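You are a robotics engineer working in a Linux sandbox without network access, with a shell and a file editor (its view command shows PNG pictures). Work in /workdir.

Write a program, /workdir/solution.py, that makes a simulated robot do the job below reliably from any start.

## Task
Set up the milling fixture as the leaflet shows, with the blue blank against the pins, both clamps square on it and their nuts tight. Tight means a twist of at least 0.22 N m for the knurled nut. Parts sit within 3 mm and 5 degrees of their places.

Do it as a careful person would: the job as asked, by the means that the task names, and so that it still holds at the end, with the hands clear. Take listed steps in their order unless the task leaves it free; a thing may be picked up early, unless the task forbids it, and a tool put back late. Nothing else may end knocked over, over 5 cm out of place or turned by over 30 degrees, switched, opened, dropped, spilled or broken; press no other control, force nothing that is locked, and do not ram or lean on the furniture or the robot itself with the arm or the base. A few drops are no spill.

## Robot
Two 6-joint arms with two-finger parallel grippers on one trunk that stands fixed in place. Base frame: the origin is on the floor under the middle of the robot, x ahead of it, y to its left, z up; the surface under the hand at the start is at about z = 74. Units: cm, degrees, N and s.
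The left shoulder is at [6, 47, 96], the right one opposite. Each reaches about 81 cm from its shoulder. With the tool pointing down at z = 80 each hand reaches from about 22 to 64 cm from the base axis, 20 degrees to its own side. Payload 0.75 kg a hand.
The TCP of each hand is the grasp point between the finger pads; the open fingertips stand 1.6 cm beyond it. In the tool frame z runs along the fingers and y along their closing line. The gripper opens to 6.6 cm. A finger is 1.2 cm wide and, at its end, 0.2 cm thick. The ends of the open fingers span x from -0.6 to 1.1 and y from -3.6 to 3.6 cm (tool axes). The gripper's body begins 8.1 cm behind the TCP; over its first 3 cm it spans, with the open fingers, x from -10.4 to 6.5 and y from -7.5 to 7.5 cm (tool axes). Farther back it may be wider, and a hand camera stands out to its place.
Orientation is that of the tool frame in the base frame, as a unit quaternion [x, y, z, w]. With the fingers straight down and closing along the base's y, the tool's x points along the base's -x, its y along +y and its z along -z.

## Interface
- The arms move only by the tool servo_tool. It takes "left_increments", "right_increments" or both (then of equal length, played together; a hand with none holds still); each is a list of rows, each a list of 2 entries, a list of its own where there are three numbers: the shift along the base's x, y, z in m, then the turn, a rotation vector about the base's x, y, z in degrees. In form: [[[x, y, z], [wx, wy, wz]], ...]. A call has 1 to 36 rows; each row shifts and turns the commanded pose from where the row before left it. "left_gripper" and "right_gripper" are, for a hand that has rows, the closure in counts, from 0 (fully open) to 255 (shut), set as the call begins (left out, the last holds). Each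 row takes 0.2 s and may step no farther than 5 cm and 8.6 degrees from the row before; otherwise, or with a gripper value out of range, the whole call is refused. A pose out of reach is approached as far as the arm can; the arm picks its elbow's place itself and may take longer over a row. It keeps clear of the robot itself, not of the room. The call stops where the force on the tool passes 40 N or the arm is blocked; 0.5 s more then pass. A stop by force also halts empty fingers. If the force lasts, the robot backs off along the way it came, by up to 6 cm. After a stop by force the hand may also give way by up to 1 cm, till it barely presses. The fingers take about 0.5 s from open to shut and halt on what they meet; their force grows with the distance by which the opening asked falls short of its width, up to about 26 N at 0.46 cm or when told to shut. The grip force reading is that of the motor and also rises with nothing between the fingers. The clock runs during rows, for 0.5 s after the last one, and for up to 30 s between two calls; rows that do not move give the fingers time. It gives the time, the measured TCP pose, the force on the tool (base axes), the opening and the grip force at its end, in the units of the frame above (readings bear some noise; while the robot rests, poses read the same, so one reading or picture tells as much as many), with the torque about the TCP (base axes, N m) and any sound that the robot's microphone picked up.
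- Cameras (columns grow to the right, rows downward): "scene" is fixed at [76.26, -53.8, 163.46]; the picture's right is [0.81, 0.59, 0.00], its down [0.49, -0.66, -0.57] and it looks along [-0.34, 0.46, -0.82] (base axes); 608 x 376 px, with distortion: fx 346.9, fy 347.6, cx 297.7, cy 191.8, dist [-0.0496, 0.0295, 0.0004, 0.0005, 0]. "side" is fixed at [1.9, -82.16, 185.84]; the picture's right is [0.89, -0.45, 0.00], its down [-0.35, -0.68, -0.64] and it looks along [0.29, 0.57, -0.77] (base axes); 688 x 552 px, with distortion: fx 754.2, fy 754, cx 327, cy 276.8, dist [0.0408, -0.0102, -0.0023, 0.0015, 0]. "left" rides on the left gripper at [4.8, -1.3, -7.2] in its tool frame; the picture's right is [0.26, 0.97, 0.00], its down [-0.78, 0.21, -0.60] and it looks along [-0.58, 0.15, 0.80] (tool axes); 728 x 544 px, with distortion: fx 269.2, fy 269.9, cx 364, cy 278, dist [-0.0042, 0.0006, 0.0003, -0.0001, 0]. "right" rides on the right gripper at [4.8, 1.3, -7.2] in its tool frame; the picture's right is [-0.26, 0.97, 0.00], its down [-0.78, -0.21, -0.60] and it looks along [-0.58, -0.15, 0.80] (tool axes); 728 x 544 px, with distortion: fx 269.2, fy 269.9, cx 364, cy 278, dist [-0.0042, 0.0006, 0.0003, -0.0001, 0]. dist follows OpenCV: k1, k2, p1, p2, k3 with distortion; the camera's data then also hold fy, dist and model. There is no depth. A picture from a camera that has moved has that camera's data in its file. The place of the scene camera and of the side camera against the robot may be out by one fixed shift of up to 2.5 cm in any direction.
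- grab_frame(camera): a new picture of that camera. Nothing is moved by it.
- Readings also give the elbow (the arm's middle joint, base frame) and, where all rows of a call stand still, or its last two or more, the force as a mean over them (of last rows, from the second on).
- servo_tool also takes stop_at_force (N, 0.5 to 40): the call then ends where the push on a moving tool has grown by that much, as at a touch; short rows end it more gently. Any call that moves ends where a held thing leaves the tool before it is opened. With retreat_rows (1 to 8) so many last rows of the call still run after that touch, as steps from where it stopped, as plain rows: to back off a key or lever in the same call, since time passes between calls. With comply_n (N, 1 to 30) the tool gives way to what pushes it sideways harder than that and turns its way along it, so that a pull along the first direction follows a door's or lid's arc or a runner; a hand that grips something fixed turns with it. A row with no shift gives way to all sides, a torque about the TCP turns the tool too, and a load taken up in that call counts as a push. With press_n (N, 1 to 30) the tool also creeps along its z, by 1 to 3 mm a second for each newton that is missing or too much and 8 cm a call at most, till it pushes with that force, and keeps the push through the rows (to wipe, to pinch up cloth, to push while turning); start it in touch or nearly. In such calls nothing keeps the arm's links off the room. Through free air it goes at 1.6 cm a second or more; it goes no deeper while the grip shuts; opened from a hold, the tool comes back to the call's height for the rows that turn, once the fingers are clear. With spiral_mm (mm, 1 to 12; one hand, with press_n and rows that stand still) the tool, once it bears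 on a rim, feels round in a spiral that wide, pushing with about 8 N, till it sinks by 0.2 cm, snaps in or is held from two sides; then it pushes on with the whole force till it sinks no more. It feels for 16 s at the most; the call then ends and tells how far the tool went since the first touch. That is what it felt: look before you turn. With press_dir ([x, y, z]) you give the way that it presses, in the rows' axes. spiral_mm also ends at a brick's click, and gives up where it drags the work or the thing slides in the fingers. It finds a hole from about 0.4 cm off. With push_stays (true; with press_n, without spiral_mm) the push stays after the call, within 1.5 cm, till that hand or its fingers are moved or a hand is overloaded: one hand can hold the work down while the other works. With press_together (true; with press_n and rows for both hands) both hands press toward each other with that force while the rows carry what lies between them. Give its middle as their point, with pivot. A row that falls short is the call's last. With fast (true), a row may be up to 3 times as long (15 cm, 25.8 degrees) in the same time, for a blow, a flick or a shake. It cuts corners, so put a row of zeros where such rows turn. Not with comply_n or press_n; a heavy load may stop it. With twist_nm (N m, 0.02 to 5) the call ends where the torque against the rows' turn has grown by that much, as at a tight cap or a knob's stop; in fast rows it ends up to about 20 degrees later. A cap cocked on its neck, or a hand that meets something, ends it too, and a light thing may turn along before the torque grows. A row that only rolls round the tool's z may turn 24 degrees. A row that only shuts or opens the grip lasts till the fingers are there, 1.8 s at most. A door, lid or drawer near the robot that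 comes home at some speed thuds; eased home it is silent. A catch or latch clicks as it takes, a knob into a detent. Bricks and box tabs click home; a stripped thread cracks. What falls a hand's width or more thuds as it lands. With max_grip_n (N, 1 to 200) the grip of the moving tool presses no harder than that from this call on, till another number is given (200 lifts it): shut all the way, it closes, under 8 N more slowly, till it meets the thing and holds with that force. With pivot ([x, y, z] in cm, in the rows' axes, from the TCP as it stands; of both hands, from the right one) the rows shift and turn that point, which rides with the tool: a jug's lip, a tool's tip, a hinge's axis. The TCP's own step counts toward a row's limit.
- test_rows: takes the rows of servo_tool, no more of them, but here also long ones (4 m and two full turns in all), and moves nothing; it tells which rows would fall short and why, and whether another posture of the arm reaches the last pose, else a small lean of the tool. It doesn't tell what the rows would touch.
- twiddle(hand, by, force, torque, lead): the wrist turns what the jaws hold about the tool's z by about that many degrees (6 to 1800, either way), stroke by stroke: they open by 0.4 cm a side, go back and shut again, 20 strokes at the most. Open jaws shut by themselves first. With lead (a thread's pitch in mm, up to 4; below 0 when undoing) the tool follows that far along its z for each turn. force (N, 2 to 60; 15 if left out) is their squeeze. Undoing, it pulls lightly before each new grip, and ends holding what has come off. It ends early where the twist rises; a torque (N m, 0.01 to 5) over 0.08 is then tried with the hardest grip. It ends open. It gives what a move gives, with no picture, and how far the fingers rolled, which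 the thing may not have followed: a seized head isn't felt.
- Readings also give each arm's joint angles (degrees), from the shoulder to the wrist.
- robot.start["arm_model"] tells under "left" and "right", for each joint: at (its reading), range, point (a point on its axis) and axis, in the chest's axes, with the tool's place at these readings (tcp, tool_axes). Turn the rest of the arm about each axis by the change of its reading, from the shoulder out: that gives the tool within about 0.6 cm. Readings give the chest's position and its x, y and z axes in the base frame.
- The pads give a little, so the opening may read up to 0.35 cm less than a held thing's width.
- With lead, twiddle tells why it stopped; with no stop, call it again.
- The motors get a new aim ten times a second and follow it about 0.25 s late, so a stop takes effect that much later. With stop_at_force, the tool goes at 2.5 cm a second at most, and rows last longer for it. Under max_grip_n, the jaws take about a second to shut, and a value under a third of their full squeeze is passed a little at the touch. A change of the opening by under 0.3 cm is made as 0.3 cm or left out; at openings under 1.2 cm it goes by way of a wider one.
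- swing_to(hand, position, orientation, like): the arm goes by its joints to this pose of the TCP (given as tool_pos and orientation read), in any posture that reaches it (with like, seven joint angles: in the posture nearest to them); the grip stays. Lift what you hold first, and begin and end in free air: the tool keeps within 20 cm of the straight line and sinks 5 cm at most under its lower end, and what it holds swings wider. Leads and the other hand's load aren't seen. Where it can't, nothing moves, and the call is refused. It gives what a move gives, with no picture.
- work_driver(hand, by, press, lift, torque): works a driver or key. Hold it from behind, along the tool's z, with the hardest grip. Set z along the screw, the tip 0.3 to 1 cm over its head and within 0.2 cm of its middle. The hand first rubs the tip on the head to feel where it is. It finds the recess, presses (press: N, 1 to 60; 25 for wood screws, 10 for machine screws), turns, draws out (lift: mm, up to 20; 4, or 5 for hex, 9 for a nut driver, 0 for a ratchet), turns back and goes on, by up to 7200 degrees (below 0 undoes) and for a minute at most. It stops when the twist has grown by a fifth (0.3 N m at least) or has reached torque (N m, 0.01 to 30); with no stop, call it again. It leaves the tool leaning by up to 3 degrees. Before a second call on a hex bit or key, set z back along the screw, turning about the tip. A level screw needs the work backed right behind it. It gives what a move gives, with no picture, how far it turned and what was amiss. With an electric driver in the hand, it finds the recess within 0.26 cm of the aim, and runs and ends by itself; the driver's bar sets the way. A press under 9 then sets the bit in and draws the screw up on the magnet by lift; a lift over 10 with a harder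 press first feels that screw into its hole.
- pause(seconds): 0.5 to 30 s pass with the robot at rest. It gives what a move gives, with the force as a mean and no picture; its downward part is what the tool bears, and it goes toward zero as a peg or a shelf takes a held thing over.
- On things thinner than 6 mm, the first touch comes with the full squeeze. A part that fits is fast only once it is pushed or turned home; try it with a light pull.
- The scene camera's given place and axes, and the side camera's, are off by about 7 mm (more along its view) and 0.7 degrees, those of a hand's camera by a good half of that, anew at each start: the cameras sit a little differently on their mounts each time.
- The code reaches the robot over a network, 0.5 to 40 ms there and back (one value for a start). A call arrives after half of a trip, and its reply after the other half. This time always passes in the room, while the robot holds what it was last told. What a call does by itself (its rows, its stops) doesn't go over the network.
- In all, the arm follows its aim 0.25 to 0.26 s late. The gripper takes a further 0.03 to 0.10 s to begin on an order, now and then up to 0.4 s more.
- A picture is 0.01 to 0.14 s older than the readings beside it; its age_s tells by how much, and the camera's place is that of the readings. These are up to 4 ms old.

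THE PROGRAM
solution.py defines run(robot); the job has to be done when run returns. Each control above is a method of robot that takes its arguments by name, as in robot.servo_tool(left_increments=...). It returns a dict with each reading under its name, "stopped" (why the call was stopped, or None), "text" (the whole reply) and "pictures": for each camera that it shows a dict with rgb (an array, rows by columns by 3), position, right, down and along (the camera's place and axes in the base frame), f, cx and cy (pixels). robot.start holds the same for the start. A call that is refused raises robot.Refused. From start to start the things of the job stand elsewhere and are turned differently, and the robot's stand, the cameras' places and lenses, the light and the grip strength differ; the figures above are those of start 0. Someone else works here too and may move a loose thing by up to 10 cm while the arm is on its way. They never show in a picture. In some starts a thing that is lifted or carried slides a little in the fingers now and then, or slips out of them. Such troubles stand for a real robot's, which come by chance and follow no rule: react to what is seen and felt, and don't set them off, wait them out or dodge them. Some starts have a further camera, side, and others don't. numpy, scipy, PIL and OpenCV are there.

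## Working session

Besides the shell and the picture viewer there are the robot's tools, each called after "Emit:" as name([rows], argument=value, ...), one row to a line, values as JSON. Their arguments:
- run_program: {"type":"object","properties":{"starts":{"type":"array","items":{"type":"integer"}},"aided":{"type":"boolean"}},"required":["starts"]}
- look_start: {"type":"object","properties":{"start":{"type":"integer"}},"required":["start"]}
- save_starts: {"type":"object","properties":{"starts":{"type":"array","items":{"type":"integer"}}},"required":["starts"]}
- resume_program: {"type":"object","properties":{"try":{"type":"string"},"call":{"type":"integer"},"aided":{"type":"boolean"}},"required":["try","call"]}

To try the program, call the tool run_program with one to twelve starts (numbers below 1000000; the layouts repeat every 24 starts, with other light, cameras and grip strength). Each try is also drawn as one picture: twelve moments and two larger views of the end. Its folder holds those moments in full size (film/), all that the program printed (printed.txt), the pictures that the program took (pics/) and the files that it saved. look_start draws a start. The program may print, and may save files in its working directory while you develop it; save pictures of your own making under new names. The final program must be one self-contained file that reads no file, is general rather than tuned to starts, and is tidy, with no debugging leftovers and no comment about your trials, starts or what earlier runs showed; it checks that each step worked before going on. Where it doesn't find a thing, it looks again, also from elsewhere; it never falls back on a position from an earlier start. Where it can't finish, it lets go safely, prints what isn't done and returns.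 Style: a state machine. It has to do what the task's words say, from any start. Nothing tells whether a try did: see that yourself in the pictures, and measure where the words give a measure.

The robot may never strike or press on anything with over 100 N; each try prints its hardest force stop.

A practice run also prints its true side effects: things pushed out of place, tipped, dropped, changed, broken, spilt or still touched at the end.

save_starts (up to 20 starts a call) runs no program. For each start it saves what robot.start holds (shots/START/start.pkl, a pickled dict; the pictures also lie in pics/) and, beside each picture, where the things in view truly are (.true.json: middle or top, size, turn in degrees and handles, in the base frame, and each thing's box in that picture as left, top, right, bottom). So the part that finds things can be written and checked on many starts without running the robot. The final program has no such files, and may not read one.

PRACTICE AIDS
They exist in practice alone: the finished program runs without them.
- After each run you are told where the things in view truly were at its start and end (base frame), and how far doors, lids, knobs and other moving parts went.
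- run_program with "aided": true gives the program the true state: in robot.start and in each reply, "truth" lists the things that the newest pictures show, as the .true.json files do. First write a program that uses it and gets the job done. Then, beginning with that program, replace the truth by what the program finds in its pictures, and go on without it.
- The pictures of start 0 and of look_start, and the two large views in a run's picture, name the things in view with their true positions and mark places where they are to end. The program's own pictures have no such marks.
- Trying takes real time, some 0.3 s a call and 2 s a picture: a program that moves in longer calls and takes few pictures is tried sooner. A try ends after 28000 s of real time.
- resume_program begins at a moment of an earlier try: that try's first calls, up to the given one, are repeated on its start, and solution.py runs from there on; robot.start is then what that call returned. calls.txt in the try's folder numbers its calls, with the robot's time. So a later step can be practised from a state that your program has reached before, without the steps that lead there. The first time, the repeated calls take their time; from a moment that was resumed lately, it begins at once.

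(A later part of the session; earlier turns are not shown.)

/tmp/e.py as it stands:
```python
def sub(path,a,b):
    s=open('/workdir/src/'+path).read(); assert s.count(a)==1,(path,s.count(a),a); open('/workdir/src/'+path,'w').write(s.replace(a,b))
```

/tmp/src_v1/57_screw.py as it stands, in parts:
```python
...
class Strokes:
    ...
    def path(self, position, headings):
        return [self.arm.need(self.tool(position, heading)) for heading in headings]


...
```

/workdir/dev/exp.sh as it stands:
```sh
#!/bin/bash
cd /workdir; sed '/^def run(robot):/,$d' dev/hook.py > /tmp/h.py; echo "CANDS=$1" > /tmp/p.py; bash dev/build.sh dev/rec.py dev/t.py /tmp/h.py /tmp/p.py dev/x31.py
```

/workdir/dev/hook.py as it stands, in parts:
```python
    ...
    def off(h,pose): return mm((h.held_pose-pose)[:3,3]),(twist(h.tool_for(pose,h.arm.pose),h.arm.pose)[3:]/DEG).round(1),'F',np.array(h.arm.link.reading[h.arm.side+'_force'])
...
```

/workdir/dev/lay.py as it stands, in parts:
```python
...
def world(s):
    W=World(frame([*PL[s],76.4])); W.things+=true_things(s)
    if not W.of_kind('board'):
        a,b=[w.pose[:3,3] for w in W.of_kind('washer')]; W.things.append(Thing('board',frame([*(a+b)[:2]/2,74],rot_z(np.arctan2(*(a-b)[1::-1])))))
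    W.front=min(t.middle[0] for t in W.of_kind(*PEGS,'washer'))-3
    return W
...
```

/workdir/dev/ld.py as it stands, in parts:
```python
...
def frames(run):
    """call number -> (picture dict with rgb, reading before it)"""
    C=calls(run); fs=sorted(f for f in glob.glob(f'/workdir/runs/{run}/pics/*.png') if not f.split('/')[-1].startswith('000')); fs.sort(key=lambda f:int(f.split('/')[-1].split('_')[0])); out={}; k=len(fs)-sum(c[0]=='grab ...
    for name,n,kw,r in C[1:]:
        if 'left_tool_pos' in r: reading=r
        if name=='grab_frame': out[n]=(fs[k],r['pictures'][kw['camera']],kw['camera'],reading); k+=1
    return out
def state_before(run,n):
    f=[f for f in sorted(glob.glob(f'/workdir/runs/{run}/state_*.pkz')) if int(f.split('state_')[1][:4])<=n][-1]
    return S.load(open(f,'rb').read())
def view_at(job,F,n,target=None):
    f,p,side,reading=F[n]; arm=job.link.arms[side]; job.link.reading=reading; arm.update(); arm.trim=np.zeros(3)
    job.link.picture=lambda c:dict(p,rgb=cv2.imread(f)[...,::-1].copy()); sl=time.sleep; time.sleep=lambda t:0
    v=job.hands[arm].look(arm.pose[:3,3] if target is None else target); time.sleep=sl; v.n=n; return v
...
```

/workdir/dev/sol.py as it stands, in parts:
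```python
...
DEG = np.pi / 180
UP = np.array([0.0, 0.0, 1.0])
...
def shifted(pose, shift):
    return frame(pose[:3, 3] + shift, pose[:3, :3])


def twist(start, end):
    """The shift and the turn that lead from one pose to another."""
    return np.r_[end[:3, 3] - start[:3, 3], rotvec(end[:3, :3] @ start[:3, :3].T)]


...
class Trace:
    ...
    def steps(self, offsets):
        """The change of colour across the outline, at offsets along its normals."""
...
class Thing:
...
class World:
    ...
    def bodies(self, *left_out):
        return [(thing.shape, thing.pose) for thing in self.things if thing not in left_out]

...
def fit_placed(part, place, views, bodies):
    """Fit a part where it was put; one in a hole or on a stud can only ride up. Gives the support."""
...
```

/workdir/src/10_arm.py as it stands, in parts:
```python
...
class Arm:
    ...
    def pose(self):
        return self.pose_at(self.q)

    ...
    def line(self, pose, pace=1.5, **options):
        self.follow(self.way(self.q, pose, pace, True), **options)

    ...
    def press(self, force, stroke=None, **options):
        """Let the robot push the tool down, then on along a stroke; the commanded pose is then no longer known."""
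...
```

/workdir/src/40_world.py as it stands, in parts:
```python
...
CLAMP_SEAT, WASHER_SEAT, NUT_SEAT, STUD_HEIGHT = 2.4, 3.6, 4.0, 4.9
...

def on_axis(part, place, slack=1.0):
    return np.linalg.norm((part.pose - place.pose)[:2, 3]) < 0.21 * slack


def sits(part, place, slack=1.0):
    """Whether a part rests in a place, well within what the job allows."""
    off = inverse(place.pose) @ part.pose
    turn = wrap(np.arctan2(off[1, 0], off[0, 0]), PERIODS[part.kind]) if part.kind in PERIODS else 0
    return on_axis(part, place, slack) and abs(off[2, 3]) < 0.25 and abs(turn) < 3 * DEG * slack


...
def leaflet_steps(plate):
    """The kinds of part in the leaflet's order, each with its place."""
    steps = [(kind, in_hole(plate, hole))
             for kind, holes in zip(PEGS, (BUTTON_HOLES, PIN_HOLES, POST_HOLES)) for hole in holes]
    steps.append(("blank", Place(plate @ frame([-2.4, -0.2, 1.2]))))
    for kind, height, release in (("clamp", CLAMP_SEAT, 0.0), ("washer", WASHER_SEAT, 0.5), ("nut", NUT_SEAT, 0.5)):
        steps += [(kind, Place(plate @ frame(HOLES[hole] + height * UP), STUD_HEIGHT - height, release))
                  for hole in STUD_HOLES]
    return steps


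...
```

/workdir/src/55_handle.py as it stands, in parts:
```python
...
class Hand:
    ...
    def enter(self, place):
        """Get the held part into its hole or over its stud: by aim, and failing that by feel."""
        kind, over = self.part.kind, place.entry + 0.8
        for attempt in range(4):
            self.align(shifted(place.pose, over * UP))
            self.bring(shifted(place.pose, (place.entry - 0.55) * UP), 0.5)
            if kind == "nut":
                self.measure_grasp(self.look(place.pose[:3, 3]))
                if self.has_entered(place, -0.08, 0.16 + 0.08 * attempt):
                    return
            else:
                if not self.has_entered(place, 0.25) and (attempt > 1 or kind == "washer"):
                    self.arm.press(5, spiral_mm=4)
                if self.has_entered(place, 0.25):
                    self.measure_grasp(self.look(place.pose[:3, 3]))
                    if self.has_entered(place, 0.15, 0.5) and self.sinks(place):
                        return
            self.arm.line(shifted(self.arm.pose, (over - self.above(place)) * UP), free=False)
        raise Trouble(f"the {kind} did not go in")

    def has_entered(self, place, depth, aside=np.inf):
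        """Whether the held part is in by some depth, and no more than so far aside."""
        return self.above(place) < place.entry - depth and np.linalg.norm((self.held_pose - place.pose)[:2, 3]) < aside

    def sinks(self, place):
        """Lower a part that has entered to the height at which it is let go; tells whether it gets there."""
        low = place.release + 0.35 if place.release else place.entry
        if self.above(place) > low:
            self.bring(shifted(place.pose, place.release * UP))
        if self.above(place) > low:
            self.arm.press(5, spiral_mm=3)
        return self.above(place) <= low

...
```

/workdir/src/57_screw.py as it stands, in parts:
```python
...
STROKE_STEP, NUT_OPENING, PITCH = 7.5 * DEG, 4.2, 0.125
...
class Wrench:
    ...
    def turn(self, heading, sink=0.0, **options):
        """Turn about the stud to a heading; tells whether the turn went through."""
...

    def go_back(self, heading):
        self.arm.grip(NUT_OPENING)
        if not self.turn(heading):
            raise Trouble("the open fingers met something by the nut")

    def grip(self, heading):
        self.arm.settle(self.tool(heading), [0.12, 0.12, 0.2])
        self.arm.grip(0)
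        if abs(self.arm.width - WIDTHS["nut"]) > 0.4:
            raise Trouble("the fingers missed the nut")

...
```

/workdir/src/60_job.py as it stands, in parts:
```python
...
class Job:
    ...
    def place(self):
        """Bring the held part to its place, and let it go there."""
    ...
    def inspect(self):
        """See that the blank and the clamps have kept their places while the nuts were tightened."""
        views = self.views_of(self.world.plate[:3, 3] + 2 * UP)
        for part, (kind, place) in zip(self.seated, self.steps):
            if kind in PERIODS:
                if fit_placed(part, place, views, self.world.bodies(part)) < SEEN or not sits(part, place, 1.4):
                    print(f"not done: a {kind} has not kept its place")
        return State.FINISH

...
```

Emit:
resume_program(try="030_start49", call=272)

```text
start 49: the program ran to its end; ended at 483 s after 22 calls; force stops 0; side effects: none; picture: runs/039_start49/film.png
truly, at the start (base frame, cm): rest button middle [47.6, 15.6, 75.3], turned -57.0 degrees; rest button middle [43.9, 4.2, 75.3], turned -64.0 degrees; rest button middle [43.9, -3.4, 75.3], turned 7.0 degrees; locating pin middle [43.9, 35.9, 75.8], turned 137.0 degrees; locating pin middle [40.6, 17.8, 75.8], turned 178.0 degrees; locating pin middle [52.4, 16.6, 75.8], turned 46.0 degrees; heel post middle [65.0, 26.0, 75.9], turned -45.0 degrees; heel post middle [68.1, 13.8, 75.9], turned 102.0 degrees; blued blank middle [70.3, -40.3, 74.6], turned 76.0 degrees; strap clamp middle [54.8, -16.2, 74.6], turned 75.0 degrees; thick washer middle [44.9, -24.1, 75.9], turned -86.0 degrees; strap clamp middle [59.1, -30.9, 74.6], turned -13.0 degrees; thick washer middle [45.3, -30.1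, 75.9], turned -86.0 degrees; knurled nut middle [45.2, -42.2, 74.8], turned 112.0 degrees; knurled nut middle [51.7, -33.0, 74.8], turned -16.0 degrees; washer board middle [45.1, -27.1, 75.0], turned -86.0 degrees
truly, at the end (base frame, cm): rest button middle [54.0, -4.0, 76.3], turned -105.0 degrees; rest button middle [54.0, 4.0, 76.3], turned -45.0 degrees; rest button middle [52.0, 0.0, 76.3], turned 20.0 degrees; locating pin middle [50.0, -6.0, 76.8], turned 45.0 degrees; locating pin middle [50.0, 6.0, 76.8], turned -165.0 degrees; locating pin middle [52.0, 8.0, 76.8], turned 31.0 degrees; heel post middle [60.0, -4.0, 76.9], turned 15.0 degrees; heel post middle [60.0, 4.0, 76.9], turned 75.0 degrees; blued blank middle [52.5, -0.2, 78.2], turned 90.0 degrees; strap clamp middle [54.8, -16.2, 74.6], turned 75.0 degrees; thick washer middle [44.9, -24.1, 75.9], turned -86.0 degrees; strap clamp middle [59.1, -30.9, 74.6], turned -13.0 degrees; thick washer middle [45.3, -30.1, 75.9], turned -86.0 degrees; knurled nut middle [45.2, -42.2, 74.8], turned 112.0 degrees; knurled nut middle [51.7, -33.0, 74.8], turned -16.0 degrees; pin stand middle [54.0, 27.0, 75.1], turned -90.0 degrees
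```

```bash
cd /workdir; for r in runs/03[6-9]_*; do echo $r; cut -c1-170 $r/log.txt; done
```

```text
runs/036_start67
[249 0] ('035_start67', 249, {}, 9)
[249 0] ===== 8 blank [36.59  6.43 74.52] left cost 1.0 open 5.2/4.9 pick [36.59  6.59 75.97] h-90 l25 drop [47.52 -0.41 79.56] h-90 l25  cpu 0
[252 400]  see PICK blank 0.94 [ 0.8 -0.9 -0.6] -0.1 trim [0. 0. 0.]
[254 403]  took [-1.3  1.8 -0.2] w 3.75
[257 408]  held 0.87 [-0.4  0.  -0.3] [-0.1 -0.1 -0.1] trim [0. 0. 0.] w 3.75 
[260 411]  aligned [-1.2  0.2  1.1] [-0.   0.4 -0.1] F [-5.4  5.1 -1.7]
[261 412]  brought [ 0.3 -0.6  0.1] [-0.1  0.1 -0. ] F [0.  1.1 0.8]
[262 414]  brought [ 0.6 -0.1  1.1] [-0.1 -0.   0.1] F [ 0.6 -1.3  4.3]
[263 415]  pushed [-0.5 -0.4 -0.2] [-0.1  0.1  0. ] want [-3.    0.02 -1.  ] F [10.4 -7.7 -2.4]
[264 416]  pushed [-0.3  1.2  0.3] [ 0.1  0.1 -0. ] want [-2.96  6.02 -2.  ] F [ 4.5 -8.4 -1.4]
[270 424]  see PLACED1 blank 0.91 [-0.5  0.4  0. ] 0.1
runs/037_start60
[230 0] ('032_start60', 230, {}, 9)
[230 0] ===== 8 blank [31.95  0.39 74.62] left cost 0.6 open 5.2/4.9 pick [31.95  0.01 75.82] h-90 l0 drop [43.33  9.19 79.43] h-90 l0  cpu 0
[232 355]  see PICK blank 0.96 [-0.2 -0.1  0. ] 0.0 trim [0. 0. 0.]
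[236 360]  took [-0.6 -0.8 -0.3] w 3.74
[239 364]  held 0.92 [-0.6 -0.2 -0.2] [-0.1 -0.2  0.1] trim [ 0.1 -0.1 -0.4] w 3.74 
[240 366]  aligned [ 0.4 -0.4  1.8] [-0.2 -0.4 -0.1] F [-3.2  3.8  0.4]
[241 367]  brought [-0.5 -0.5  0.6] [-0.3 -0.2 -0. ] F [ 0.4 -0.6 -0.1]
[242 368]  brought [-0.6 -0.3  0.5] [-0.2 -0.2 -0. ] F [-1.8  2.5  0.4]
[243 369]  pushed [-0.8  0.4 -0.4] [-0.1 -0.   0.2] want [-3.    0.01 -1.  ] F [ 8.2 -5.6 -2.1]
[244 371]  pushed [-1.   0.8  0.3] [ 0.  -0.5 -0.1] want [-2.98  6.01 -2.  ] F [  8.6 -11.2  -2.5]
[250 378]  see PLACED1 blank 0.92 [-0.8  0.5  0. ] 0.2
runs/038_start63
[235 0] ('032_start63', 235, {}, 9)
[235 0] ===== 8 blank [ 68.8  -35.81  74.52] right cost 2.9 open 5.2/4.9 pick [ 68.7  -35.94  75.97] h53 l25 drop [42.42 -5.27 79.57] h90 l25  cpu 0
[237 339]  see PICK blank 0.95 [-0.1  1.4  0.2] 0.0 trim [0. 0. 0.]
[240 344]  took [0.8 0.4 0.4] w 3.75
[243 352]  held 0.87 [-0.  -0.4 -0.6] [-0.1 -0.   0. ] trim [ 0.  -0.  -0.1] w 3.75 
[245 354]  aligned [-0.5  0.6  0.7] [-0.   0.2  0. ] F [ 3.5  3.5 -4.2]
[246 355]  brought [-0.   1.8  2.2] [ 0.4 -0.2  0.1] F [-0.5  0.7 -0.3]
[248 357]  brought [-0.6  0.4  0.8] [-0.1  0.   0.2] F [-3.1 -3.4  3.1]
[249 358]  pushed [-0.1  0.5  0.1] [-0.   0.  -0.2] want [-3. -0. -1.] F [ 6.2  4.7 -1.8]
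[250 360]  pushed [-0.4  1.1  0. ] [ 0.   0.2 -0.3] want [-3.01  6.   -2.  ] F [-1.2 -5.8  1.8]
[256 366]  see PLACED1 blank 0.92 [-0.8 -0.8  0. ] -0.3
runs/039_start49
[272 0] ('030_start49', 272, {}, 9)
[272 0] ===== 8 blank [ 66.02 -41.69  74.39] right cost 6.3 open 5.2/4.9 pick [ 66.33 -41.19  75.84] h58 l35 drop [52.87 -0.11 79.55] h89 l35  cpu 0
[273 456]  at [-1.   0.5  3.8]
[274 456]  see PICK blank 0.95 [0.1 1.1 0.1] -0.0 trim [0. 0. 0.]
[278 461]  took [-0.2 -0.4 -0.3] w 3.76
[281 467]  held 0.79 [ 1.9 -0.2 -2.5] [-0.  -0.4  0.1] trim [0. 0. 0.] w 3.76 
[284 470]  aligned [0.6 2.1 2.2] [ 0.4 -0.3  0. ] F [ 6.9  5.7 -3.6]
[285 471]  brought [ 1.  -0.5  2.4] [ 0.4 -0.2 -0.1] F [-2.6 -1.4 -0.7]
[286 472]  brought [1.4 0.  1.1] [ 0.3 -0.  -0.1] F [-4.1 -4.   2.5]
[287 474]  pushed [-0.3 -0.5  0.3] [ 0.3 -0.   0. ] want [-3.    0.03 -1.  ] F [10.9  7.2 -1.4]
[288 476]  pushed [-0.1 -0.4  0.2] [ 0.1  0.4 -0.1] want [-2.95  6.03 -2.  ] F [ -6.9 -12.    3.9]
[294 483]  see PLACED1 blank 0.90 [-1.   0.1  0. ] 0.1
```

```bash
cd /workdir; cat > /tmp/f.py <<'E'
exec(open('/tmp/e.py').read())
sub('57_screw.py','''    def go_back(self, heading):
        self.arm.grip(NUT_OPENING)
        if not self.turn(heading):
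''','''    def go_back(self, heading):
        """Open the fingers and turn back, raised a little so that they stay off the clamp."""
        self.arm.grip(NUT_OPENING)
        if not self.turn(heading, -0.6):
''')
sub('57_screw.py','[0.12, 0.12, 0.2])','[0.12, 0.12, 0.2], 3)')
E
python3 /tmp/f.py; ls runs/035_start71/state* runs/035_start70/state* runs/035_start69/state* runs/035_start67/state*| sed 's/.*start//; s/state_//; s/.pkz//' | tr '\n' ' '; grep -n "=====\|tighten ->" runs/035_start7[01]/log.txt runs/035_start6[79]/log.txt | grep -i "nut\|tighten" | cut -c1-190
```

```text
67/0064 67/0079 67/0094 67/0114 67/0129 67/0144 67/0164 67/0180 67/0196 67/0221 67/0227 67/0233 67/0249 67/0277 67/0279 67/0281 67/0311 67/0313 67/0332 67/0346 67/0370 67/0390 67/0407 67/0422 67/0432 67/0436 67/0589 67/0602 67/0606 67/0765 69/0066 69/0090 69/0092 69/0098 69/0127 69/0141 69/0162 69/0193 69/0210 69/0235 69/0251 69/0277 69/0286 69/0289 69/0296 69/0303 69/0309 69/0323 69/0346 69/0359 69/0377 69/0392 69/0410 69/0425 69/0445 69/0460 69/0464 69/0578 69/0593 69/0597 69/0720 70/0064 70/0081 70/0101 70/0132 70/0150 70/0165 70/0180 70/0196 70/0214 70/0220 70/0226 70/0247 70/0260 70/0277 70/0295 70/0310 70/0325 70/0336 70/0340 70/0504 70/0532 70/0536 70/0705 71/0062 71/0076 71/0091 71/0112 71/0126 71/0142 71/0157 71/0172 71/0189 71/0208 71/0214 71/0220 71/0226 71/0232 71/0245 71/0267 71/0282 71/0298 71/0313 71/0328 71/0344 71/0359 71/0375 71/0387 71/0391 71/0561 71/0574 71/0578 71/0805 runs/035_start70/log.txt:156:[325 500] ===== 13 nut [ 51.6  -23.3   74.83] right cost 0.6 open 4.4/4.1 pick [ 51.28 -23.21  76.28] h-15 l35 drop [51.08  3.36 83.15] h45 l35  cpu 0
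runs/035_start70/log.txt:209:[503 779] tighten -> CHECK
runs/035_start70/log.txt:211:[504 779] ===== 14 nut [ 56.82 -44.51  74.69] right cost 0.1 open 4.4/4.1 pick [ 56.85 -44.52  76.1 ] h-15 l18 drop [51.31 -4.38 83.12] h45 l18  cpu 0
runs/035_start70/log.txt:273:[704 1087] tighten -> CHECK
runs/035_start71/log.txt:178:[359 583] ===== 13 nut [ 57.59 -22.9   74.78] right cost 4.2 open 4.4/4.4 pick [ 57.76 -22.8   76.12] h30 l10 drop [39.1  -0.82 76.14] h60 l10 RELAY cpu 0
runs/035_start71/log.txt:185:[375 604] ===== 13 nut [39.15 -1.11 74.85] left cost 0.1 open 4.4/4.1 pick [39.18 -1.14 76.26] h-45 l18 drop [56.12  8.82 83.12] h-30 l18  cpu 0
runs/035_start71/log.txt:240:[560 880] tighten -> CHECK
runs/035_start71/log.txt:242:[561 880] ===== 14 nut [ 39.77 -34.71  74.69] right cost 0.8 open 4.4/4.1 pick [ 39.77 -35.05  76.13] h90 l35 drop [55.8   0.6  83.15] h45 l35  cpu 0
runs/035_start71/log.txt:320:[804 1215] tighten -> CHECK
runs/035_start67/log.txt:209:[422 664] ===== 13 nut [ 59.67 -30.26  74.75] right cost 0.5 open 4.4/4.1 pick [ 59.56 -30.46  76.2 ] h60 l30 drop [50.79  3.45 83.12] h45 l30  cpu 0
runs/035_start67/log.txt:263:[588 944] tighten -> CHECK
runs/035_start67/log.txt:265:[589 944] ===== 14 nut [ 48.44 -33.5   74.77] right cost 0.2 open 4.4/4.1 pick [ 48.48 -33.52  76.18] h-30 l18 drop [50.92 -4.37 83.08] h45 l18  cpu 0
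runs/035_start67/log.txt:318:[764 1219] tighten -> CHECK
runs/035_start69/log.txt:210:[445 690] ===== 13 nut [ 45.25 -22.27  74.86] right cost 2.4 open 4.4/4.1 pick [ 45.39 -22.81  76.25] h105 l45 drop [45.83 14.   83.2 ] h61 l45  cpu 0
runs/035_start69/log.txt:249:[577 931] tighten -> CHECK
runs/035_start69/log.txt:251:[578 931] ===== 14 nut [ 38.52 -28.76  74.91] right cost 0.6 open 4.4/4.1 pick [ 38.52 -28.99  76.36] h90 l30 drop [46.07  6.28 83.26] h61 l30  cpu 0
runs/035_start69/log.txt:288:[719 1179] tighten -> CHECK
```

```bash
cd /workdir; cat > dev/t50.py <<'E'
# timeline of a clamp's pose: run first last index [state run]
import sys; sys.path.insert(0,'/workdir/dev')
from ld import *
for spec in sys.argv[1:]:
    run,a,b,k,*o=spec.split(':'); a,b,k=int(a),int(b),int(k)
    job=state_before(o[0] if o else run,9999); F=frames(run); cl=job.seated[k]; pl=job.steps[k][1]; out=[]
    for n in F:
        if a<=n<=b:
            v=view_at(job,F,n,pl.pose[:3,3])
            if np.linalg.norm(v.eye-cl.middle)<22:
                t=Thing('clamp',pl.pose); s=fit_placed(t,pl,[v],job.world.bodies(cl)); w=twist(pl.pose,t.pose)
                if s>.45: out.append(f'{n}:{w[0]*10:.1f}/{w[5]/DEG:.1f}')
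    print(spec,*out)
E
cd dev; python3 t50.py 035_start67:340:800:9 035_start69:370:800:10 & python3 t50.py 030_start47:280:800:10 035_start71:300:820:10; wait
```

```text
035_start67:340:800:9 359:12.5/-0.1 364:-2.1/-0.1 379:-2.4/0.1 384:-1.7/0.1 390:-2.4/0.1 397:-2.4/0.1 403:-1.5/0.1 407:-3.1/-0.0 414:-3.3/-0.1 418:-2.7/-0.1 422:-3.1/-0.2 429:-3.1/-0.2 432:-3.0/-0.2 436:-2.7/-0.4 442:-2.5/-0.2 447:-2.4/-0.2 452:-2.4/-0.1 457:-2.5/-0.1 462:-2.6/-0.1 467:-2.7/-0.1 474:-2.3/-0.2 480:-2.7/-0.1 485:-2.5/-0.1 490:-2.7/-0.2 497:-2.4/-0.2 504:-2.4/-0.2 511:-2.7/-0.1 518:-2.7/-0.1 525:-2.8/-0.3 532:-2.7/-0.1 539:-2.6/0.1 546:-2.7/-0.2 589:-3.3/0.4 597:-3.1/1.1 602:-3.2/1.3 606:-3.1/0.5 617:-2.9/-0.2 624:-2.8/-0.3 631:-2.7/-0.6 637:-3.0/-1.0 643:-3.0/2.6 650:-2.8/3.4 656:-2.9/2.1 676:-2.6/3.7 683:-3.0/1.6 690:-3.5/1.5 696:-3.6/1.6 702:-3.4/1.6 708:-3.6/1.5 715:-3.3/1.2 722:-3.3/1.2 765:-3.1/1.0
035_start69:370:800:10 405:24.9/0.0 410:-0.3/0.2 418:-0.1/0.3 421:0.1/0.3 425:0.0/0.5 435:-0.8/0.6 441:-0.5/0.8 445:1.4/0.7 452:1.6/0.8 464:2.0/0.8 470:1.4/0.7 479:0.9/0.7 486:1.5/0.8 495:1.1/0.8 503:1.2/0.8 510:1.3/0.8 519:1.3/0.8 527:1.8/0.8 534:1.5/0.8 578:2.0/0.6 588:1.8/0.8 593:1.9/0.8 597:2.1/0.7 603:1.5/0.9 611:1.3/0.9 618:1.3/0.9 627:1.4/0.9 636:1.4/0.9 645:2.1/0.9 653:1.9/0.6 660:1.9/0.6 667:1.9/0.6 674:1.9/0.5 720:1.9/0.9
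030_start47:280:800:10 287:9.2/0.9 355:13.1/6.9 373:-0.8/-0.2 382:-0.6/-0.3 388:-0.7/-0.4 392:-0.8/-0.4 399:-0.7/-0.3 405:-0.0/1.0 409:1.6/-1.2 433:1.4/-1.1 438:1.3/-0.9 440:1.4/-1.2 444:1.4/-0.9 446:1.6/-1.1 451:1.5/-0.9 453:1.4/-0.9 457:1.5/-1.0 461:1.5/-1.0 475:1.4/-1.3 480:1.5/-1.3 482:1.4/-1.3 487:1.4/-1.3 489:1.4/-1.3 494:1.4/-1.2 498:1.2/-0.8 503:1.5/-1.0 510:2.0/-1.0 517:1.5/-1.0 524:1.7/-1.0 531:1.7/-1.0 538:1.8/-1.0 545:1.6/-1.0 552:1.7/-1.0 559:1.9/-1.0 566:1.6/-1.0 573:1.6/-1.0 580:1.7/-1.0 587:2.0/-1.0 594:1.8/-1.0 601:1.7/-1.0 607:1.5/-1.1 614:1.4/-1.1 621:1.4/-1.1 628:1.7/-1.1 635:1.6/-1.0 687:1.5/-0.4 695:1.6/-0.2 700:1.7/-0.1 704:1.4/-0.2 710:1.7/-0.0 717:1.5/-0.0 724:1.7/-0.1 731:1.7/-0.1 738:1.7/0.0 745:1.6/-0.1 752:1.7/-0.1 759:1.6/0.0 766:1.6/0.1 773:1.5/0.0 780:1.6/-0.0 787:1.7/0.0 794:1.7/-0.0
035_start71:300:820:10 323:22.6/0.2 328:-1.0/-0.3 336:-6.9/-0.7 341:-0.4/-0.5 344:0.0/-0.5 351:-1.0/-0.4 355:-1.1/-0.3 359:-1.1/-0.4 384:-1.2/-1.1 387:-1.2/-0.9 391:-1.6/-0.9 396:-1.1/-0.4 401:-1.4/-0.4 408:-1.3/-0.4 415:-0.9/-0.4 422:-1.2/-0.4 428:-1.1/-0.4 435:-1.2/-0.3 442:-0.6/-0.4 449:-1.0/-0.5 456:-1.1/-0.4 462:-1.0/-0.4 469:-0.9/-0.3 476:-1.1/-0.4 483:-0.7/-0.6 490:-0.9/-0.7 497:-0.7/-0.7 504:-0.7/-0.6 511:-0.2/-0.5 518:-0.2/-0.5 561:-1.1/-0.9 569:-0.9/-0.2 574:-1.0/-0.1 578:-0.9/-0.3 584:-1.1/-0.0 590:-0.9/0.1 595:-1.1/-0.2 601:-1.0/0.0 606:-1.0/-0.0 611:-1.0/0.0 617:-0.9/0.0 622:-0.9/-0.0 627:-0.8/-0.1 633:-1.0/-0.0 638:-1.0/-0.0 644:-0.9/-0.0 649:-0.9/0.2 655:-0.9/0.0 662:-0.8/0.3 669:-0.8/0.6 674:-0.7/0.6 680:-0.7/1.0 687:-0.6/1.1 694:-0.6/1.4 701:-0.3/2.0 707:-0.3/2.2 714:0.0/2.5 721:0.1/2.7 728:0.2/2.9 734:0.1/3.1 741:0.3/3.3 748:0.4/3.3 754:0.2/3.2 761:-0.1/3.3 805:-0.1/4.0
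```

```bash
cd /workdir; awk -F'[][ ]' '$2>=425 && $2<=446' runs/035_start69/log.txt | cut -c1-170;  awk -F'[][ ]' '$2>=392 && $2<=410' runs/030_start47/log.txt | cut -c1-170; awk -F'[][ ]' '$2>=346 && $2<=408' runs/035_start67/log.txt | cut -c1-170; for r in runs/03[025]_*; do awk '/=====/{w=($0~/washer/)} w&&/entered/{printf "%s ", $0; print ""}' $r/log.txt; done | sed 's/.*entered//' | cut -c1-70 | paste - -
```

```text
[425 657]  see PLACED1 washer 0.70 [ 0.  -0.1  0.5] 0.0
[425 657] ===== 12 washer [ 32.99 -20.89  76.03] right cost 4.6 open 3.6/3.3 pick [ 33.26 -21.15  77.43] h135 l30 drop [46.09  6.12 82.16] h76 l30  cpu 1
[428 668]  see PICK washer 0.77 [-0.9  1.1 -2.5] 0.0 trim [0. 0. 0.]
[432 672]  took [ 0.2 -1.3 -0.3] w 2.04
[435 678]  held 0.76 [-0.  -0.1 -2. ] [ 0.1  0.7 -0. ] trim [-0.2  0.4  0.5] w 2.04 
[438 681]  aligned [0.5 1.6 1. ] [ 0.4 -0.2 -0. ] F [ 6.8  7.7 -1.7]
[439 682]  brought [0.5 2.6 4.6] [ 0.8 -0.2  0. ] F [0.5 0.2 6.3]
[440 686]  press [-0.1 -0.7 -7.7] stopped in row 2 (right hand): it sank and bears again, or i
[441 686]  held 0.70 [ 0.4  0.1 -0.8] [ 0.1  8.2 -0. ] trim [-0.2  0.4  0.5] w 2.04 
[441 686]  entered [0.1 1.  4.9] [-7.1  1.9  0. ] F [ 0.3 -1.   3.5]
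[445 690]  see PLACED1 washer 0.75 [-0.   0.   0.1] 0.0
[445 690] ===== 13 nut [ 45.25 -22.27  74.86] right cost 2.4 open 4.4/4.1 pick [ 45.39 -22.81  76.25] h105 l45 drop [45.83 14.   83.2 ] h61 l45  cpu 0
[392 645]  see PLACED1 washer 0.65 [-0.1  0.1  0.2] 0.0
[392 645] ===== 12 washer [ 48.46 -27.85  75.94] right cost 3.0 open 3.6/3.3 pick [ 48.29 -28.48  77.31] h75 l40 drop [55.42  0.73 82.07] h15 l40  cpu 0
[394 650]  see PICK washer 0.84 [ 0.3  0.4 -0.8] 0.0 trim [0. 0. 0.]
[396 653]  took [0.6 0.3 0.5] w 2.08
[399 661]  held 0.68 [-1.4 -0.1  1. ] [-0.1  0.4  0.1] trim [ 0.1 -0.2 -0.1] w 2.08 
[402 664]  aligned [1.5 1.7 3.3] [ 0.3 -0.1  0. ] F [ 3.9  5.4 -1.8]
[403 666]  brought [1.2 0.8 3.5] [ 0.3 -0.4  0. ] F [1.  1.2 2.4]
[404 684]  press [ 1.8 -1.1 -7.1] None
[405 684]  held 0.74 [ 0.5 -0.  -0.6] [0.  0.3 0. ] trim [-0.5 -0.2  0.1] w 2.05 
[405 684]  entered [ 1.9 -0.1  4.3] [ 1.1 -1.  -0. ] F [-5.2 -2.4  8.9]
[409 687]  see PLACED1 washer 0.68 [ 0.1 -0.2  1. ] 0.0
[409 687] ===== 13 nut [ 57.63 -22.82  74.82] right cost 4.2 open 4.4/4.4 pick [ 57.81 -22.72  76.18] h30 l10 drop [39.1  -0.82 76.19] h60 l10 RELAY cpu 0
[346 546]  see CHECK clamp 0.78 [ 0.4 -0.5 -0.4] -0.1 trim [0. 0. 0.]
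[346 546] ===== 9 clamp [34.03 -6.05 74.48] left cost 0.4 open 3.8/3.5 pick [34.03 -5.97 75.93] h-90 l30 drop [52.07  3.6  80.77] h-0 l30  cpu 0
[349 556]  see PICK clamp 0.86 [ 0.5 -1.1 -0.3] -0.1 trim [0. 0. 0.]
[352 559]  took [-0.8 -0.3  0.3] w 2.35
[355 566]  held 0.69 [-0.1  0.  -0.1] [ 0.1  0.1 -0.1] trim [ 0.  -0.2 -0.5] w 2.35 
[357 568]  aligned [-0.7  0.6 -2.3] [ 0.3  0.1 -0. ] F [ 5.2 -6.4 -3.9]
[358 569]  brought [-0.4  0.6 -0.7] [0.2 0.  0.1] F [-0.8  0.2  0.7]
[359 569]  held 0.68 [ 0.  -0.  -0.1] [ 0.1  0.  -0.1] trim [ 0.3 -0.1 -0. ] w 2.35 
[359 569]  entered [-0.1  0.6 19.4] [0.1 0.  0.1] F [-0.8  0.2  0.7]
[360 570]  brought [-0.8  0.6 -0.7] [0.2 0.1 0.2] F [-0.3  1.  -0.3]
[361 571]  brought [-0.8  0.3  0.7] [0.3 0.  0.1] F [-5.2  5.6  2.3]
[364 574]  see PLACED1 clamp 0.76 [-2.1  0.5  0. ] -0.1
[370 584]  see PLACED3 clamp 0.57 [-1.9 -0.   0. ] -0.0
[370 584] ===== 10 clamp [ 54.1  -25.29  74.56] right cost 0.7 open 3.8/3.5 pick [ 54.14 -25.29  76.  ] h4 l25 drop [52.14 -4.4  80.76] h-0 l25  cpu 0
[373 591]  see PICK clamp 0.77 [ 0.6 -0.1 -1.2] -0.0 trim [0. 0. 0.]
[376 595]  took [ 0.   0.6 -0. ] w 2.35
[379 600]  held 0.64 [-0.5 -0.2 -0.8] [ 0.  -0.1 -0.2] trim [-0.6  0.   0.2] w 2.35 
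[382 603]  aligned [-1.7 -2.  -2.1] [-0.5  0.4 -0.2] F [-2.3 -2.3 -1.8]
[383 604]  brought [-1.6 -1.  -4.5] [-0.4  0.2 -0.1] F [ 1.9  3.  -1.2]
[384 604]  held 0.61 [-0.  -0.   0.1] [ 0.   0.  -0.2] trim [ 0.4 -0.1  0.1] w 2.35 
[384 604]  entered [-0.6 -1.2 14.9] [-0.5  0.2  0.1] F [ 1.9  3.  -1.2]
[385 606]  brought [-1.6 -1.1 -2. ] [-0.2  0.2  0. ] F [-2.7 -2.1  0.3]
[387 607]  brought [-0.4  0.   0.8] [-0.1  0.1  0.1] F [0.1 2.5 1.3]
[390 610]  see PLACED1 clamp 0.72 [-1.  0.  0.] -0.1
[390 610] ===== 11 washer [ 36.51 -23.86  75.93] right cost 4.9 open 3.6/3.3 pick [ 36.15 -23.5   77.33] h-45 l35 drop [50.69  3.16 82.02] h60 l35  cpu 2
[392 616]  see PICK washer 0.81 [-0.3  0.4 -0.8] 0.0 trim [0. 0. 0.]
[394 619]  took [-0.6  0.4  0.4] w 2.04
[397 626]  held 0.74 [-0.4 -0.  -0.7] [-0.1  1.2  0.1] trim [0. 0. 0.] w 2.04 
[400 629]  aligned [-0.1 -0.5 -0.8] [ 0.1 -0.1  0. ] F [-0.9 -1.2 -0.7]
[401 630]  brought [0.6 0.3 4.5] [ 0.2 -0.2  0. ] F [-8.4 -7.8  4.3]
[402 636]  press [-0.7  0.  -8.2] stopped in row 2 (right hand): it sank and bears again, or i
[403 636]  held 0.70 [ 0.1 -0.  -0.8] [-0.2  9.5  0.2] trim [0.5 0.1 0.6] w 2.04 
[403 636]  entered [ 0.1 -0.1  5.1] [-6.8  4.1 -0. ] F [-0.6 -1.5  1.5]
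[407 640]  see PLACED1 washer 0.66 [ 0.  -0.   0.6] 0.0
[407 640] ===== 12 washer [ 39.52 -29.05  75.92] right cost 4.2 open 3.6/3.3 pick [ 39.49 -29.03  77.28] h-30 l18 drop [50.85 -4.39 81.98] h-0 l18  cpu 2
 [ 1.1 -0.5  4.9] [-0.1 -3.5  0. ] F [0.6 0.4 1.2] 	 [ 1.5 -0.5  4.8] [-0.1 -2.6  0. ] F [0.5 0.  1.8] 
 [1.7 0.1 6.1] [-0.2 -0.   0. ] F [1.4 1.1 2.3] 	 [-0.  -0.4  5.9] [ 0.2 -0.5  0. ] F [1.2 0.4 1.6] 
 [ 0.6 -0.2  4.8] [-0.8  1.  -0. ] F [-3.3 -5.7  1.1] 	 [ 2.  -1.   6.8] [-0.2 -2.4  0. ] F [1.5 0.2 2.1] 
 [1.2 1.  5.7] [-2.5  2.1  0. ] F [-5.7 -6.8  4.6] 	 [ 1.9 -0.1  4.3] [ 1.1 -1.  -0. ] F [-5.2 -2.4  8.9] 
 [ 0.2 -1.1  6.6] [-0.1  1.1  0. ] F [-2.  -2.1  0.3] 	 [-0.1 -1.1  6.6] [-0.   0.6  0. ] F [-0.1  0.   0.9] 
 [0.8 0.6 7.7] [ 0.5 -0.1  0. ] F [-1.6 -0.5  2.7] 	 [-0.3 -0.2  6.8] [-0.1 -0.5 -0. ] F [-3.4 -3.7  2.4] 
 [-0.2 -0.2  6.4] [-0.1 -0.6  0. ] F [-0.3  0.6  1.5] 	 [ 0.4 -0.2  7.9] [ 0.8 -3.8 -0. ] F [1.  1.2 2.9] 
 [1.  0.4 8.3] [ 0.3 -0.6  0. ] F [ 0.3 -1.3  1.6] 	 [1.7 2.3 3.5] [ 1.6 -1.2 -0. ] F [-2.6 -1.6  3.5] 
 [ 1.4 -0.3  2.5] [-0.2 -1.  -0. ] F [-2.5  0.6  3.5] 	 [1.5 1.2 5.1] [-2.2  2.1 -0. ] F [-1.5 -1.   4.6] 
 [2.8 1.5 0.3] [ 1.7 -2.8  0. ] F [2.3 1.8 1.2] 	 [1.  0.3 6.2] [ 0.2 -0.3  0. ] F [2.3 2.  1.9] 
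 [0.1 0.6 7.3] [ 0.1 -0.1 -0. ] F [1.5 0.4 1.4] 	 [-0.  -0.5  6.7] [ 0.3 -0.3  0. ] F [-1.2 -0.7  1.8] 
 [ 1.5 -1.2  7.2] [-0.5 -0.8  0. ] F [-1.   0.1  5.3] 	 [0.3 1.  7.5] [ 0.1 -0.1 -0. ] F [1.1 1.  2.1] 
 [-0.3 -0.9  8.2] [-0.5  0.1 -0. ] F [-2.1 -1.1  2.1] 	 [2.3 2.2 1.5] [ 2.6 -3.  -0. ] F [2.  2.7 2.9] 
 [0.5 0.5 8.1] [ 0.4 -0.2  0. ] F [-0.2 -0.2  2.1] 	 [-0.3 -0.1  7. ] [-0.1  0.1 -0. ] F [ 1.2 -0.1  1.4] 
 [ 0.1 -0.1  5.1] [-6.8  4.1 -0. ] F [-0.6 -1.5  1.5] 	 [ 1.8 -0.3  3. ] [-0.3  0.4 -0. ] F [-2.6 -1.6  2. ] 
 [-0.4 -0.9  6.1] [ 0.2 -0.3  0. ] F [-2.3  2.6  2.8] 	 [0.1 1.  4.9] [-7.1  1.9  0. ] F [ 0.3 -1.   3.5] 
 [0.9 0.5 7.5] [ 0.3 -0.1 -0. ] F [1.8 1.  2.4] 	 [0.8 0.3 7.9] [ 0.4 -0.8 -0. ] F [0.2 1.  2.5] 
 [1.4 1.1 7.8] [ 0.5  0.3 -0. ] F [-0.9 -1.1  2.2] 	 [0.8 0.8 6.1] [ 0.1 -0.1 -0. ] F [-1.3 -1.3  2.9] 
```

```bash
cd /workdir; for r in runs/03[025]_* runs/026_*; do awk -v r=$r '/=====/{if(w&&s!="")print r,s; w=($0~/washer/ && $0!~/RELAY/); s=""} w&&/aligned|brought/{x=$0; sub(/^[^]]*\] +/,"",x); sub(/\].*/,"]",x); gsub(/ +/," ",x); s=s" "substr(x,1,1) substr(x,8)} w&&/press/{s=s" PRESS"}' $r/log.txt; done | cut -c6-200
```

```text
030_start44  a [-0.3 0.2 -0.7] b [ 0.2 -0.5 -1.3]
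030_start44  a [ 0.5 -0.3 -0.1] b [ 0.9 -0.3 -1.4]
030_start45  a [ 0.2 -0.2 -0.6] b [1. 0.2 1.4] b [1.7 0.1 1.1]
030_start45  a [ 1.3 -1.3 -1.7] b [-0. -0.1 -1.1]
030_start46  a [0.6 1.8 0.3] b [1.5 2.8 4.9] PRESS
030_start46  a [ 0.6 -0.2 1.3] b [ 0.6 -0.8 0.1]
030_start47  a [-0.6 0.9 1.3] b [0.3 2.6 6. ] PRESS
030_start47  a [1.5 1.7 3.3] b [1.2 0.8 3.5] PRESS
030_start48  a [-0.6 0.3 0.3] b [ 0.4 -1. -1. ]
030_start48  a [-0.4 -0.6 -0.7] b [ 0.3 -1.3 -0.8]
030_start49  a [-0.1 -0.7 -3.3] b [ 0.8 0.5 -0.5]
030_start49  a [0.6 0.6 0.1] b [-0.8 -0.5 -0.5]
030_start50  a [ 0.4 0.2 -0.5] b [-0.3 -0.1 -0.8]
030_start50  a [-0.2 0.2 -0.2] b [ 1.2 -0.2 -0.5]
032_start60  a [0.5 0.2 0. ] b [0.5 0.3 1. ]
032_start60  a [-0.8 0.3 -1.5] b [-1. 1. 3.9] PRESS
032_start61  a [-0.4 -0.6 -1.2] b [ 1.4 -0.5 3.8] PRESS
032_start61  a [1.9 2.5 2.1] b [2.3 2.2 3.1] PRESS
032_start62  a [-0.4 -0. -1.6] b [0. 0.7 3.8] PRESS
032_start62  a [-0.4 0.2 -1.8] b [0.8 0.2 1.6] b [1. 0.3 1.2]
032_start63  a [ 0.3 -0.2 -0.6] b [0.1 0.4 0.2]
032_start63  a [0.5 0. 0.5] b [ 0.1 -0.1 -0.9]
035_start64  a [ 0.8 -1.5 0.9] b [ 0.9 -1.1 0.2]
035_start64  a [-0.3 1.1 0.9] b [0.3 1. 0.1]
035_start65  a [-1.7 -0.4 0.2] b [-0.3 -0.4 0.9]
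035_start65  a [-0.7 -0.6 -1.4] b [0.5 0.6 3.2] PRESS
035_start66  a [-0.5 0.4 0.2] b [0.3 0.1 1.1]
035_start66  a [-0.5 0.4 1.2] b [-0.5 0.1 -0. ]
035_start67  a [-0.1 -0.5 -0.8] b [0.6 0.3 4.5] PRESS
035_start67  a [-0.4 0.2 0. ] b [0.5 1.1 3.5] PRESS
035_start69  a [-0.4 0.4 -0.5] b [-0.1 -0.3 1. ] b [-0.4 -0.9 1.1]
035_start69  a [0.5 1.6 1. ] b [0.5 2.6 4.6] PRESS
035_start70  a [1. 0.3 1.6] b [ 1.1 0.6 -0.2]
035_start70  a [1.4 1. 2.1] b [ 0.7 -0. 0.8]
035_start71  a [1.4 0.3 0.5] b [0.7 0.3 0.4]
035_start71  a [-0.5 -0.2 -1.3] b [1.3 1. 1.9] b [0.8 0.8 1.1]
026_start36  a [0.6 1.9 0. ] b [2.3 0. 3.8] PRESS
026_start36  a [ 0.5 -0.6 2.2] b [0.8 0.5 4. ] PRESS
026_start37  a [1.1 0.6 0.5] b [ 0.2 0.1 -1.6]
026_start37  a [-0.8 0.1 -0.3] b [-0.7 0.1 1.2] b [ 0.1 -0.4 1.3]
026_start38  a [ 0.4 -0.6 -0.7] b [ 1.5 -0.1 3.8] PRESS
026_start38  a [ 0.1 1.2 -0.1] b [0.7 1.4 3.1] PRESS
026_start41  a [ 0.5 0.4 -0.1] b [ 0.2 0.8 -1.3]
026_start41  a [ 0.3 -0.4 -0.1] b [ 2.7 -0.1 3.3] PRESS
026_start42  a [-0.9 0. 0.9] b [-0.1 -0. -0.7]
026_start42  a [-1.7 -1.3 -2.2] b [-2.3 -1.5 5.8] PRESS
```

```bash
cd /workdir; cat > /tmp/f.py <<'E'
exec(open('/tmp/e.py').read())
sub('40_world.py','''def on_axis(part, place, slack=1.0):
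    return np.linalg.norm((part.pose - place.pose)[:2, 3]) < 0.21 * slack


def sits(part, place, slack=1.0):
    """Whether a part rests in a place, well within what the job allows."""
''','''def on_axis(part, place, share=0.7):
    return np.linalg.norm((part.pose - place.pose)[:2, 3]) < 0.3 * share


def sits(part, place, share=0.57):
    """Whether a part rests in a place, within a share of the 3 mm and 5 degrees that the job allows."""
''')
sub('40_world.py','on_axis(part, place, slack) and abs(off[2, 3]) < 0.25 and abs(turn) < 3 * DEG * slack','on_axis(part, place, share) and abs(off[2, 3]) < 0.25 and abs(turn) < 5 * DEG * share')
sub('60_job.py','sits(part, place, 1.4)','sits(part, place, 1)')
sub('40_world.py','("washer", WASHER_SEAT, 0.5)','("washer", WASHER_SEAT, 0.62)')
sub('55_handle.py','self.arm.press(5, spiral_mm=4)','self.feel_in(4)')
sub('55_handle.py','self.arm.press(5, spiral_mm=3)','self.feel_in(3)')
sub('55_handle.py','''    def has_entered(''','''    def feel_in(self, width):
        """Feel for the hole or stud in a spiral, then lift the fingers off whatever they have come to press on."""
        self.arm.press(5, spiral_mm=width)
        self.arm.line(shifted(self.arm.pose, 0.3 * UP), 0.5, free=False)

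    def has_entered(''')
E
python3 /tmp/f.py; bash dev/exp.sh "[('035_start71',578,{},15),('035_start69',425,{},13),('030_start47',392,{},13),('035_start67',390,{},13),('035_start70',340,{},14)]"; ls runs/030_start47/state_0392.pkz
```

```text
runs/030_start47/state_0392.pkz
```

Emit:
resume_program(try="035_start71", call=578)

```text
start 71: the program ran to its end; ended at 1227 s after 250 calls; force stops 0; side effects: none; picture: runs/040_start71/film.png
truly, at the start (base frame, cm): rest button middle [42.7, 36.2, 75.3], turned 44.0 degrees; rest button middle [43.0, 13.1, 75.3], turned -77.0 degrees; rest button middle [39.7, 25.6, 75.3], turned -116.0 degrees; locating pin middle [56.8, 40.7, 76.6], turned -98.0 degrees; locating pin middle [56.1, 36.3, 76.6], turned -98.0 degrees; locating pin middle [42.4, 19.0, 75.8], turned -135.0 degrees; heel post middle [68.9, 19.9, 75.9], turned 68.0 degrees; heel post middle [68.9, 14.5, 75.9], turned 104.0 degrees; blued blank middle [73.7, -23.6, 74.6], turned -81.0 degrees; strap clamp middle [60.7, -12.0, 74.6], turned 121.0 degrees; thick washer middle [49.2, -21.8, 75.9], turned -96.0 degrees; strap clamp middle [45.3, -12.5, 74.6], turned -94.0 degrees; thick washer middle [48.5, -27.8, 75.9], turned -96.0 degrees; knurled nut middle [39.9, -34.6, 74.8], turned 119.0 degrees; knurled nut middle [57.7, -22.7, 74.8], turned 120.0 degrees; washer board middle [48.9, -24.8, 75.0], turned -96.0 degrees
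truly, at the end (base frame, cm): rest button middle [54.0, 1.0, 76.3], turned -32.0 degrees; rest button middle [54.0, 9.0, 76.3], turned -77.0 degrees; rest button middle [52.0, 5.0, 76.3], turned -176.0 degrees; locating pin middle [50.0, -1.0, 76.8], turned -165.0 degrees; locating pin middle [50.0, 11.0, 76.8], turned -75.0 degrees; locating pin middle [52.0, 13.0, 76.8], turned -165.0 degrees; heel post middle [60.0, 1.0, 76.9], turned 107.0 degrees; heel post middle [60.0, 9.0, 76.9], turned 59.0 degrees; blued blank middle [52.6, 4.9, 78.2], turned -90.0 degrees; strap clamp middle [57.2, 8.9, 79.4], turned -90.0 degrees; thick washer middle [56.0, 9.0, 80.2], turned -23.0 degrees; strap clamp middle [57.1, 1.0, 79.4], turned -87.0 degrees; thick washer middle [56.0, 0.9, 80.2], turned -34.0 degrees; knurled nut middle [56.0, 1.0, 81.2], turned 20.0 degrees; knurled nut middle [56.0, 9.0, 81.2], turned 112.0 degrees; washer board middle [48.9, -24.8, 75.0], turned -96.0 degrees
```

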